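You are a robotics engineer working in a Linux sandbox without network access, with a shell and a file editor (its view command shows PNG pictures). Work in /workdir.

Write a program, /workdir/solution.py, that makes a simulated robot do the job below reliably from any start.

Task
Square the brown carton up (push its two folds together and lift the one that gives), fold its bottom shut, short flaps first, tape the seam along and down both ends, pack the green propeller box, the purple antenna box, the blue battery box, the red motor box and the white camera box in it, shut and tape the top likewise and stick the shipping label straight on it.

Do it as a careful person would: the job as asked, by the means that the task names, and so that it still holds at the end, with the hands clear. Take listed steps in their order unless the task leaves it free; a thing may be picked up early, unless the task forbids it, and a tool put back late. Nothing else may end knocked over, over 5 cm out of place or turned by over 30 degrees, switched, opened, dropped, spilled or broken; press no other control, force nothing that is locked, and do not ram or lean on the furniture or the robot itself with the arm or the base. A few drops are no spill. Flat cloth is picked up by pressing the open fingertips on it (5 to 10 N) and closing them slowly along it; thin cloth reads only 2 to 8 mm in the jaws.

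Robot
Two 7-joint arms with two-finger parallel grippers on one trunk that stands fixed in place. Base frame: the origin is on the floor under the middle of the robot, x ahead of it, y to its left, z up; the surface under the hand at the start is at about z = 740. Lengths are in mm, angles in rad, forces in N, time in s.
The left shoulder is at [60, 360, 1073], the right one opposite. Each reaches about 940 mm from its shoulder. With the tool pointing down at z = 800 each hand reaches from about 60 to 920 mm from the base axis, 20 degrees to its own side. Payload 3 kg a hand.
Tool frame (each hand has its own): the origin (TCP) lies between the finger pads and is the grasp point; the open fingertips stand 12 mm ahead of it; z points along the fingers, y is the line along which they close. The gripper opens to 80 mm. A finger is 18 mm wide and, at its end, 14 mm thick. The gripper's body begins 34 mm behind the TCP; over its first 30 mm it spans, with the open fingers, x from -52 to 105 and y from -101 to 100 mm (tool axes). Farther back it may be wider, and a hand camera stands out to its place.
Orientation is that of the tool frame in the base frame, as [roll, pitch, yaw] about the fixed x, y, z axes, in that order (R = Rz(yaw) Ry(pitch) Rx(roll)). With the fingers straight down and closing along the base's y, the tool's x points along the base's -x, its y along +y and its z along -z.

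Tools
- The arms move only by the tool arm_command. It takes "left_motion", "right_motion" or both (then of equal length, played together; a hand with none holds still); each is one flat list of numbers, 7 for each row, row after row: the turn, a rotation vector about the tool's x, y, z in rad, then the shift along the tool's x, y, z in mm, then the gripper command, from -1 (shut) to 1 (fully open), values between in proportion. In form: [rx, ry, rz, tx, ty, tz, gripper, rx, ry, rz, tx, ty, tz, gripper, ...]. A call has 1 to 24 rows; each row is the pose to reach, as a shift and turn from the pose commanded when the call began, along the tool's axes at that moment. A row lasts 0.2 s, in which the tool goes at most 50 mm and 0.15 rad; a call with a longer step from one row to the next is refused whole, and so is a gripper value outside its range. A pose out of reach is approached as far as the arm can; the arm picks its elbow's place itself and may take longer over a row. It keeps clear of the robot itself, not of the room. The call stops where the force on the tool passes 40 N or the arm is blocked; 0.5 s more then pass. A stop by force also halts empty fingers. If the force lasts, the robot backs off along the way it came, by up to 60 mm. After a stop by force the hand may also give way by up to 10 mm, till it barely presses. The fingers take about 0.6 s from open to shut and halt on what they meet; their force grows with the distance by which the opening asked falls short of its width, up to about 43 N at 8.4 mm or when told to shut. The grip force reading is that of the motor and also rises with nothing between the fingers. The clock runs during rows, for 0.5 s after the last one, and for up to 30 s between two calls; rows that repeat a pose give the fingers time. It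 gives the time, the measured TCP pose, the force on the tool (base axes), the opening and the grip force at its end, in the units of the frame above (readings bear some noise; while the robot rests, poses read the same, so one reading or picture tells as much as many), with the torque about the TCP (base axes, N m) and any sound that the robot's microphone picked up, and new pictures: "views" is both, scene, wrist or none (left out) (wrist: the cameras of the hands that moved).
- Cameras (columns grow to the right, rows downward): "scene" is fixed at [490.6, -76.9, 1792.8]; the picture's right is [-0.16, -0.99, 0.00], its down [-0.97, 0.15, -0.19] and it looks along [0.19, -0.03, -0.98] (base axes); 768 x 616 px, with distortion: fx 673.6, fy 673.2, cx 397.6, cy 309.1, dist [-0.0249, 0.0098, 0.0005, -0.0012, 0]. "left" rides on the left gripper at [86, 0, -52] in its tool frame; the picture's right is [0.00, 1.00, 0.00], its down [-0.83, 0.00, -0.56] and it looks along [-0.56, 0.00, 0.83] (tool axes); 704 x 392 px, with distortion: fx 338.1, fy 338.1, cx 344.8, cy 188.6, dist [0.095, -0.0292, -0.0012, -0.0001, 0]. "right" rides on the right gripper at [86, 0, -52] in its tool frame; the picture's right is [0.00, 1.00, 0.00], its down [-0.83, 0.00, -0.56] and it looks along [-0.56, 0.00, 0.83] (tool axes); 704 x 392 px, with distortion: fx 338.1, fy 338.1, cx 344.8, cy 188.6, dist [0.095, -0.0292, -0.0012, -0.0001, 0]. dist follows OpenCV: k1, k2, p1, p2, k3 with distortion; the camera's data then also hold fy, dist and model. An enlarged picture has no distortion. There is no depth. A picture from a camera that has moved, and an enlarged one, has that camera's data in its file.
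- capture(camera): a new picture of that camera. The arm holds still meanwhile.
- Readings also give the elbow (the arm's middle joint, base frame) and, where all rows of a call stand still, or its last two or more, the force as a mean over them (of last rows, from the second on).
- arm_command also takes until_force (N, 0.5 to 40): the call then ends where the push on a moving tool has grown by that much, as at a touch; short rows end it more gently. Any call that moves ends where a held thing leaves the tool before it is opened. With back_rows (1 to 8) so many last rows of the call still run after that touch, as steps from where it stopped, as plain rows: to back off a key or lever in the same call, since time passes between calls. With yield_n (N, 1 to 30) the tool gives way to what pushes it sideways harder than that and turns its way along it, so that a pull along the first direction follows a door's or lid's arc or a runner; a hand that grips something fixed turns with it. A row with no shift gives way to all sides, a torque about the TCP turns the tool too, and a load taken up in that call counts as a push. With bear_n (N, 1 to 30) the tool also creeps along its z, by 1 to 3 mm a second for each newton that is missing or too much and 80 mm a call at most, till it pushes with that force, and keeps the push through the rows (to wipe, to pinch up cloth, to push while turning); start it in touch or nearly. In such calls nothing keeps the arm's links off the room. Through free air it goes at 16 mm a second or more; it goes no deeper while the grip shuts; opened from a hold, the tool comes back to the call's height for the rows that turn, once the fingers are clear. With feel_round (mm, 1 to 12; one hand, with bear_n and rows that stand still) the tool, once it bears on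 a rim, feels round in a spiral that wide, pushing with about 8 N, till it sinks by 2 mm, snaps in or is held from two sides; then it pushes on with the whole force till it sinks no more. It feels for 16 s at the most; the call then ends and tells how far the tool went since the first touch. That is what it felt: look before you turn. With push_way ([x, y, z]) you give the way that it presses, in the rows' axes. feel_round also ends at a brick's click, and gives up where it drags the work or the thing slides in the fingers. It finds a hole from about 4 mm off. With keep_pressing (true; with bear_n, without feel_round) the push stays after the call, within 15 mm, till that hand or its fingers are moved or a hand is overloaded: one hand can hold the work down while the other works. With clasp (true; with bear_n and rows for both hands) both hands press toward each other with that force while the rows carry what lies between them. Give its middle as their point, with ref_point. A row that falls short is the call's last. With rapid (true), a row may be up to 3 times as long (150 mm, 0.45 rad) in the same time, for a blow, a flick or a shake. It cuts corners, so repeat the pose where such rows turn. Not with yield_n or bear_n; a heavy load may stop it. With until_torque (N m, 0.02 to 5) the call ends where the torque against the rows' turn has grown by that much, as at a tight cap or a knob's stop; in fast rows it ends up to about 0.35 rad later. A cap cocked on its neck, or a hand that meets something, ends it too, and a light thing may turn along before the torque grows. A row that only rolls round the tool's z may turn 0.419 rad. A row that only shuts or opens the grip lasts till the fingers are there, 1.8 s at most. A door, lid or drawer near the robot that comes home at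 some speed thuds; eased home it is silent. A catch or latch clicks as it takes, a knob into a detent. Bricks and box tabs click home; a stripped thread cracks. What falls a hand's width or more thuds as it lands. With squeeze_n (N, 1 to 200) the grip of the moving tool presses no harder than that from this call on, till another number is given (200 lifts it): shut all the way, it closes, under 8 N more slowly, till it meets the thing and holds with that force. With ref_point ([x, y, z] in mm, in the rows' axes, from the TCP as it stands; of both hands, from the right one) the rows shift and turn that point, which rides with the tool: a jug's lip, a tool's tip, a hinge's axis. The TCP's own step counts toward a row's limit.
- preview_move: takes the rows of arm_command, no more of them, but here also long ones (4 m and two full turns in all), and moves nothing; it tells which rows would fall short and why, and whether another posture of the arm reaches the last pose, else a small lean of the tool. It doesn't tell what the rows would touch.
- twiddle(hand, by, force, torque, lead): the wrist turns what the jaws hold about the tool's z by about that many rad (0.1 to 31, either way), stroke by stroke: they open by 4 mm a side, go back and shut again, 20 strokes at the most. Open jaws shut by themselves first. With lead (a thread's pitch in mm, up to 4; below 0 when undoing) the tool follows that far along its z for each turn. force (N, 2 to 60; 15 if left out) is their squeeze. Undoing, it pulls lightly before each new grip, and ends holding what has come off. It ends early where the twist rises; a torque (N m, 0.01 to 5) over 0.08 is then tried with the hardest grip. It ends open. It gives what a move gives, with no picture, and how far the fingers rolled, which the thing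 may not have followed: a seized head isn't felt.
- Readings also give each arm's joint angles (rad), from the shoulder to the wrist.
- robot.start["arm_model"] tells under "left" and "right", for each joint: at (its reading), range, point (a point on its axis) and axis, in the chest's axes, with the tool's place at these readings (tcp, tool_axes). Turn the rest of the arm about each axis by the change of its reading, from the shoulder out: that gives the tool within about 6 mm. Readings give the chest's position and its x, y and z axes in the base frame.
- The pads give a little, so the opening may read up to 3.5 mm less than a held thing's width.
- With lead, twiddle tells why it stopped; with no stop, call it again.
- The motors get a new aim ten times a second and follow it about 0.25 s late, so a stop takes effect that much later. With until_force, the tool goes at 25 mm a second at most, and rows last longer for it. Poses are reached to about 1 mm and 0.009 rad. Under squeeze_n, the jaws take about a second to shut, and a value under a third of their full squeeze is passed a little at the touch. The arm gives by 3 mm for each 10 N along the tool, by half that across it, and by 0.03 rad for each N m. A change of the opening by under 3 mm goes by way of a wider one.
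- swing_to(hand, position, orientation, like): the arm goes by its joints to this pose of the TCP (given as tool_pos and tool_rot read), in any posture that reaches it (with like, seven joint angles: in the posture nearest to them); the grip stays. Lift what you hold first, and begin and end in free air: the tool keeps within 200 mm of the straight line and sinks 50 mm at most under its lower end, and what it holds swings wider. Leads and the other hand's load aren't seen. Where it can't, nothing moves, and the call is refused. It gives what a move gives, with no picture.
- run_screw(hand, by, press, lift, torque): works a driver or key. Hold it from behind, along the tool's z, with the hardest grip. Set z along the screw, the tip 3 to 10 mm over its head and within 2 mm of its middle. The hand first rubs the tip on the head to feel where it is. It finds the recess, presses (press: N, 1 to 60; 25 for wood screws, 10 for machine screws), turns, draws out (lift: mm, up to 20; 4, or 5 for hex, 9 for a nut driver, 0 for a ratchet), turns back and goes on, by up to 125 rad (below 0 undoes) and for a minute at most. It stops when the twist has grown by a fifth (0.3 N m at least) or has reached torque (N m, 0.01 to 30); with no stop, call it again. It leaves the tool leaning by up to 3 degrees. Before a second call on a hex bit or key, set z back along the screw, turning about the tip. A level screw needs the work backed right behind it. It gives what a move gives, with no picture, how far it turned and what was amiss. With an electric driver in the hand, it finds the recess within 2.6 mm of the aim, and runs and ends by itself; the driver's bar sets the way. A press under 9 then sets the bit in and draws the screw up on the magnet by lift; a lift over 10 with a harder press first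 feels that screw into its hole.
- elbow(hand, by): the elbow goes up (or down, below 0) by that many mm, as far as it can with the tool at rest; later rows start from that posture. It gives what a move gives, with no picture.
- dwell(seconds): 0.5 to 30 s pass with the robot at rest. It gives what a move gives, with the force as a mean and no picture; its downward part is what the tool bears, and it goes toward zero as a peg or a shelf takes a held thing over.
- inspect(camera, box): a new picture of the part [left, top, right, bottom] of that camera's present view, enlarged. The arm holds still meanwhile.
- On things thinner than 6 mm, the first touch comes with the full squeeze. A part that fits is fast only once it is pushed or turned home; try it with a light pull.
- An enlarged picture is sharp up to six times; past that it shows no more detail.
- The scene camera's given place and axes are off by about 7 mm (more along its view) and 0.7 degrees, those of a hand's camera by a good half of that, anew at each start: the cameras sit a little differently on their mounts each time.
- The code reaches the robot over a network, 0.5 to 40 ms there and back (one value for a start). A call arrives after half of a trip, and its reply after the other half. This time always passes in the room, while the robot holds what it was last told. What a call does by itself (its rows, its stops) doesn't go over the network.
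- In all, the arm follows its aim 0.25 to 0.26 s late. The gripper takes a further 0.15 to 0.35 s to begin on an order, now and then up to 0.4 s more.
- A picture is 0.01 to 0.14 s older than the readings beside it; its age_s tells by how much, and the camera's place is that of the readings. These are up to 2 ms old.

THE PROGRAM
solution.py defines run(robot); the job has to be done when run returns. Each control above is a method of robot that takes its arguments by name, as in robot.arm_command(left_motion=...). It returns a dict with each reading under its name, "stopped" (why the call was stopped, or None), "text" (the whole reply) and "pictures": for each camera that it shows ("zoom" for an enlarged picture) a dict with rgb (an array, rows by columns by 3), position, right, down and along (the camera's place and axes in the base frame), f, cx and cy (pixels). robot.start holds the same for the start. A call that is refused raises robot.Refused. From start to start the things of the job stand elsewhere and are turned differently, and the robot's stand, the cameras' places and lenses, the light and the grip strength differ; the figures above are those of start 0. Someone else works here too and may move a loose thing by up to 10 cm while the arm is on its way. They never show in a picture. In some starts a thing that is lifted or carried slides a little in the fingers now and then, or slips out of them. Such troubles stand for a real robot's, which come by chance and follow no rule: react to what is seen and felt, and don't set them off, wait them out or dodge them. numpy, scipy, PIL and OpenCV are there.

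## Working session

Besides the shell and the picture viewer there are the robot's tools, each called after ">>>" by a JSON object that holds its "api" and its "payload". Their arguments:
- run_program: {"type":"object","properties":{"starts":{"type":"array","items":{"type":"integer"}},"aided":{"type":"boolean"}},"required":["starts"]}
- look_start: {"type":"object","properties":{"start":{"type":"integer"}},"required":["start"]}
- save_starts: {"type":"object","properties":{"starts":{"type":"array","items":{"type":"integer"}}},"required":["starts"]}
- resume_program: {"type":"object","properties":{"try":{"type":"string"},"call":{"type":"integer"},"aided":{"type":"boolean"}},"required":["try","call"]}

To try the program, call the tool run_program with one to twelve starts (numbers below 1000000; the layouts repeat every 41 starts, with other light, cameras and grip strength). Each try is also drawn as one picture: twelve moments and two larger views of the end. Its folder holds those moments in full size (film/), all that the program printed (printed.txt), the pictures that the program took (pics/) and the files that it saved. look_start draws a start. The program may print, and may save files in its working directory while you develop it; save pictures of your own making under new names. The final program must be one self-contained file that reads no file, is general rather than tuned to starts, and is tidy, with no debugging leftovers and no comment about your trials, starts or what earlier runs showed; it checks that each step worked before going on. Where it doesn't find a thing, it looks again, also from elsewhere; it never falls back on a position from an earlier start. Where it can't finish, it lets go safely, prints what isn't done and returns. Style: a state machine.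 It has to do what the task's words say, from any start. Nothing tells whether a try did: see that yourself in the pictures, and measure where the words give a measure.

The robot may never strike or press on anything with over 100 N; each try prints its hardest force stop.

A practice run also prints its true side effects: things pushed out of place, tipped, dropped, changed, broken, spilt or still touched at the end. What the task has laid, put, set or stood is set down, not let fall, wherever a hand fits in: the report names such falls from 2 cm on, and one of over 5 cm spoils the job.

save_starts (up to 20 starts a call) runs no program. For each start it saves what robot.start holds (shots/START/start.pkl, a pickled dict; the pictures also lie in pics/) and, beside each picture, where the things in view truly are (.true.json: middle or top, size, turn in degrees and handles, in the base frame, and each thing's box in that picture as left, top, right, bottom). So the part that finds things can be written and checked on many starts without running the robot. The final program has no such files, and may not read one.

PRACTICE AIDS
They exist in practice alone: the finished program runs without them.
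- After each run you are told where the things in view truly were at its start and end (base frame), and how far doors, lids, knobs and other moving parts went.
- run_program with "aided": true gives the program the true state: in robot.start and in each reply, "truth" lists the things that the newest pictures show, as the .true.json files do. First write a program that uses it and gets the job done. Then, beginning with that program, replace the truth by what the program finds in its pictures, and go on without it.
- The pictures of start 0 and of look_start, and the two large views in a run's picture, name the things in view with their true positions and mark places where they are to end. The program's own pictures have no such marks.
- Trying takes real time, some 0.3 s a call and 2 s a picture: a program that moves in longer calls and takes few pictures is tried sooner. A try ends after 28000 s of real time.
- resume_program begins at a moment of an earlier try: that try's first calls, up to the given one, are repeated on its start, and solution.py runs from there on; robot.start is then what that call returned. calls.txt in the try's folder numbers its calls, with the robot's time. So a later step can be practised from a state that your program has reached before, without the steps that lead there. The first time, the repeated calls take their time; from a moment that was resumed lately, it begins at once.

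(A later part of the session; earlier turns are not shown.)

View /tmp/b.png

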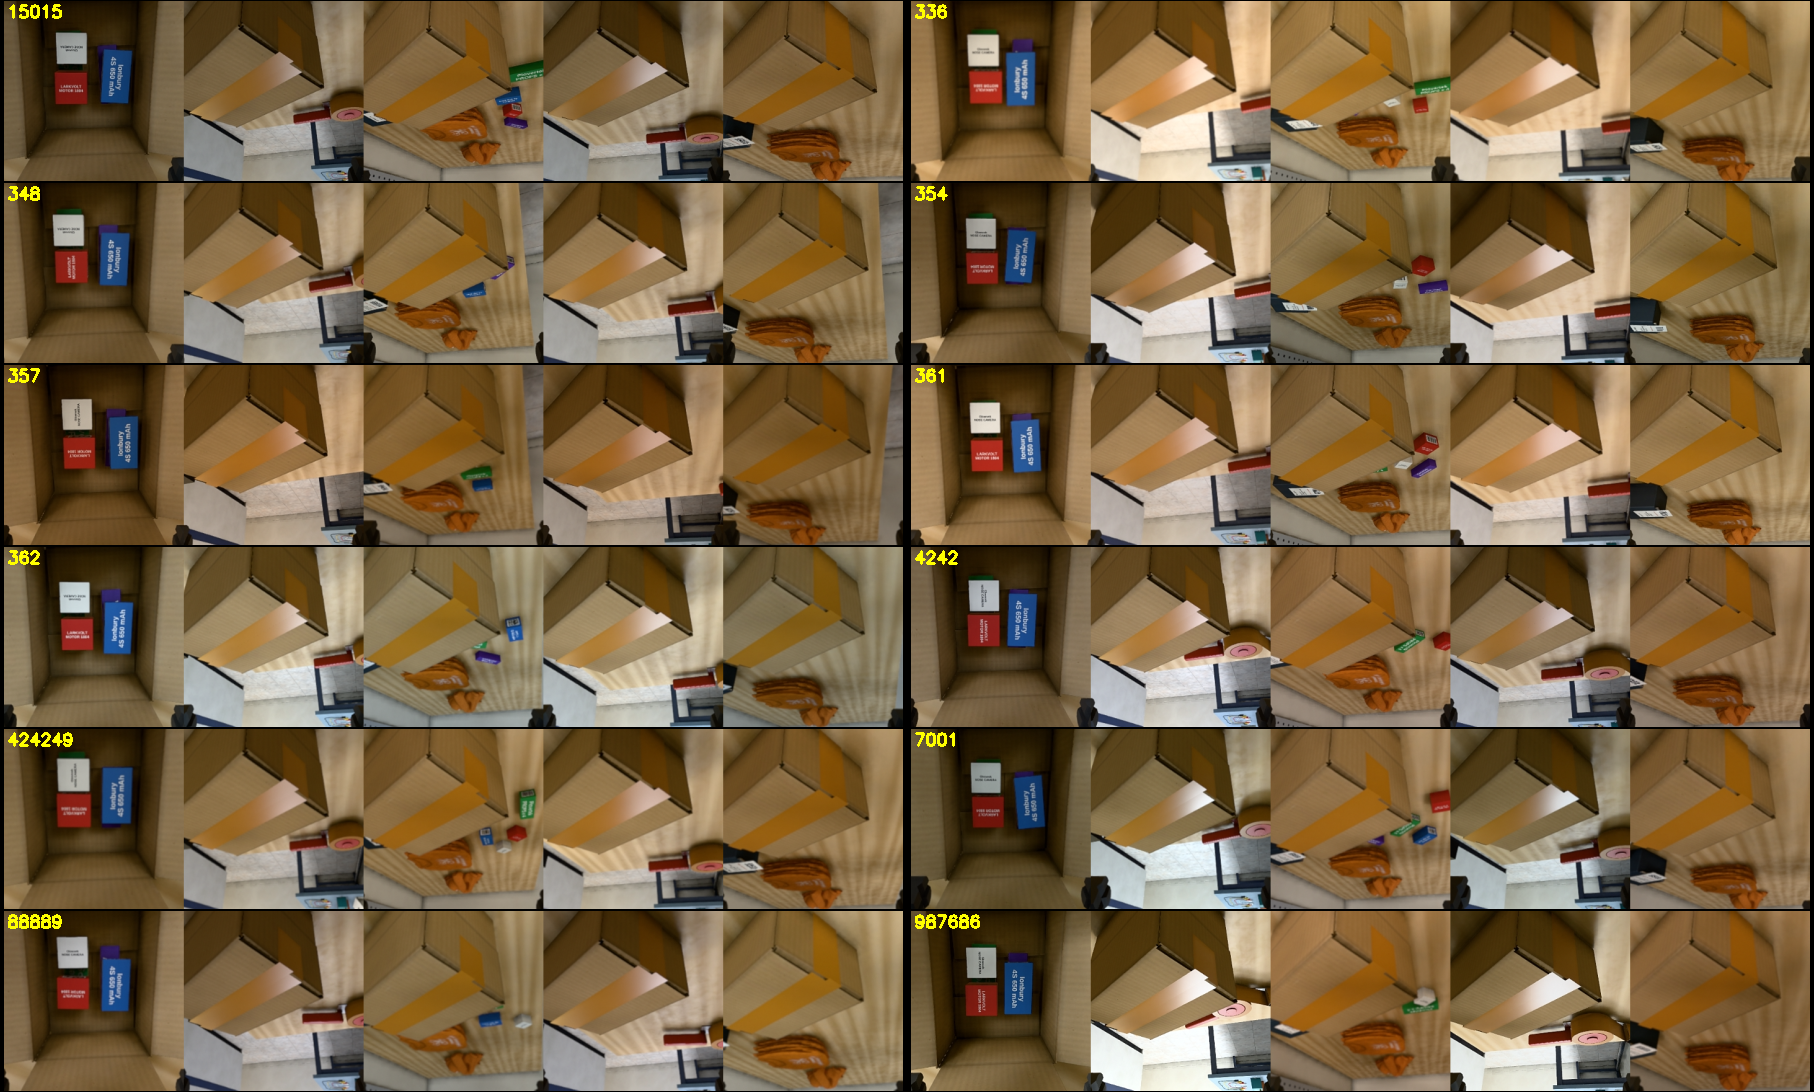

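```bash
cd /workdir && cmp solution.py runs/093_start357/solution.py && echo "identical to the tested file"; grep -n "^import\|^from" solution.py; grep -nE "open\(|imread|imwrite|pickle|truth|np\.load|np\.save|TODO|debug" solution.py; grep -n "print(" solution.py; awk 'length>120' solution.py | wc -l
```

```text
identical to the tested file
16:import functools
17:import itertools
18:import math
19:from collections import Counter, namedtuple
21:import cv2
22:import numpy as np
23:from scipy.spatial.transform import Rotation
1812:                print(f'{state}: {trouble}')
1816:        print('Not done: ' + ', '.join(self.todo) if self.todo else 'The job is done.')
2088:                print(f'while letting go: {trouble}')
2381:            print('The gun is not back in its place.')
2417:            print(f'The tape on the {FACE[attitude]} may have a gap.')
0
```

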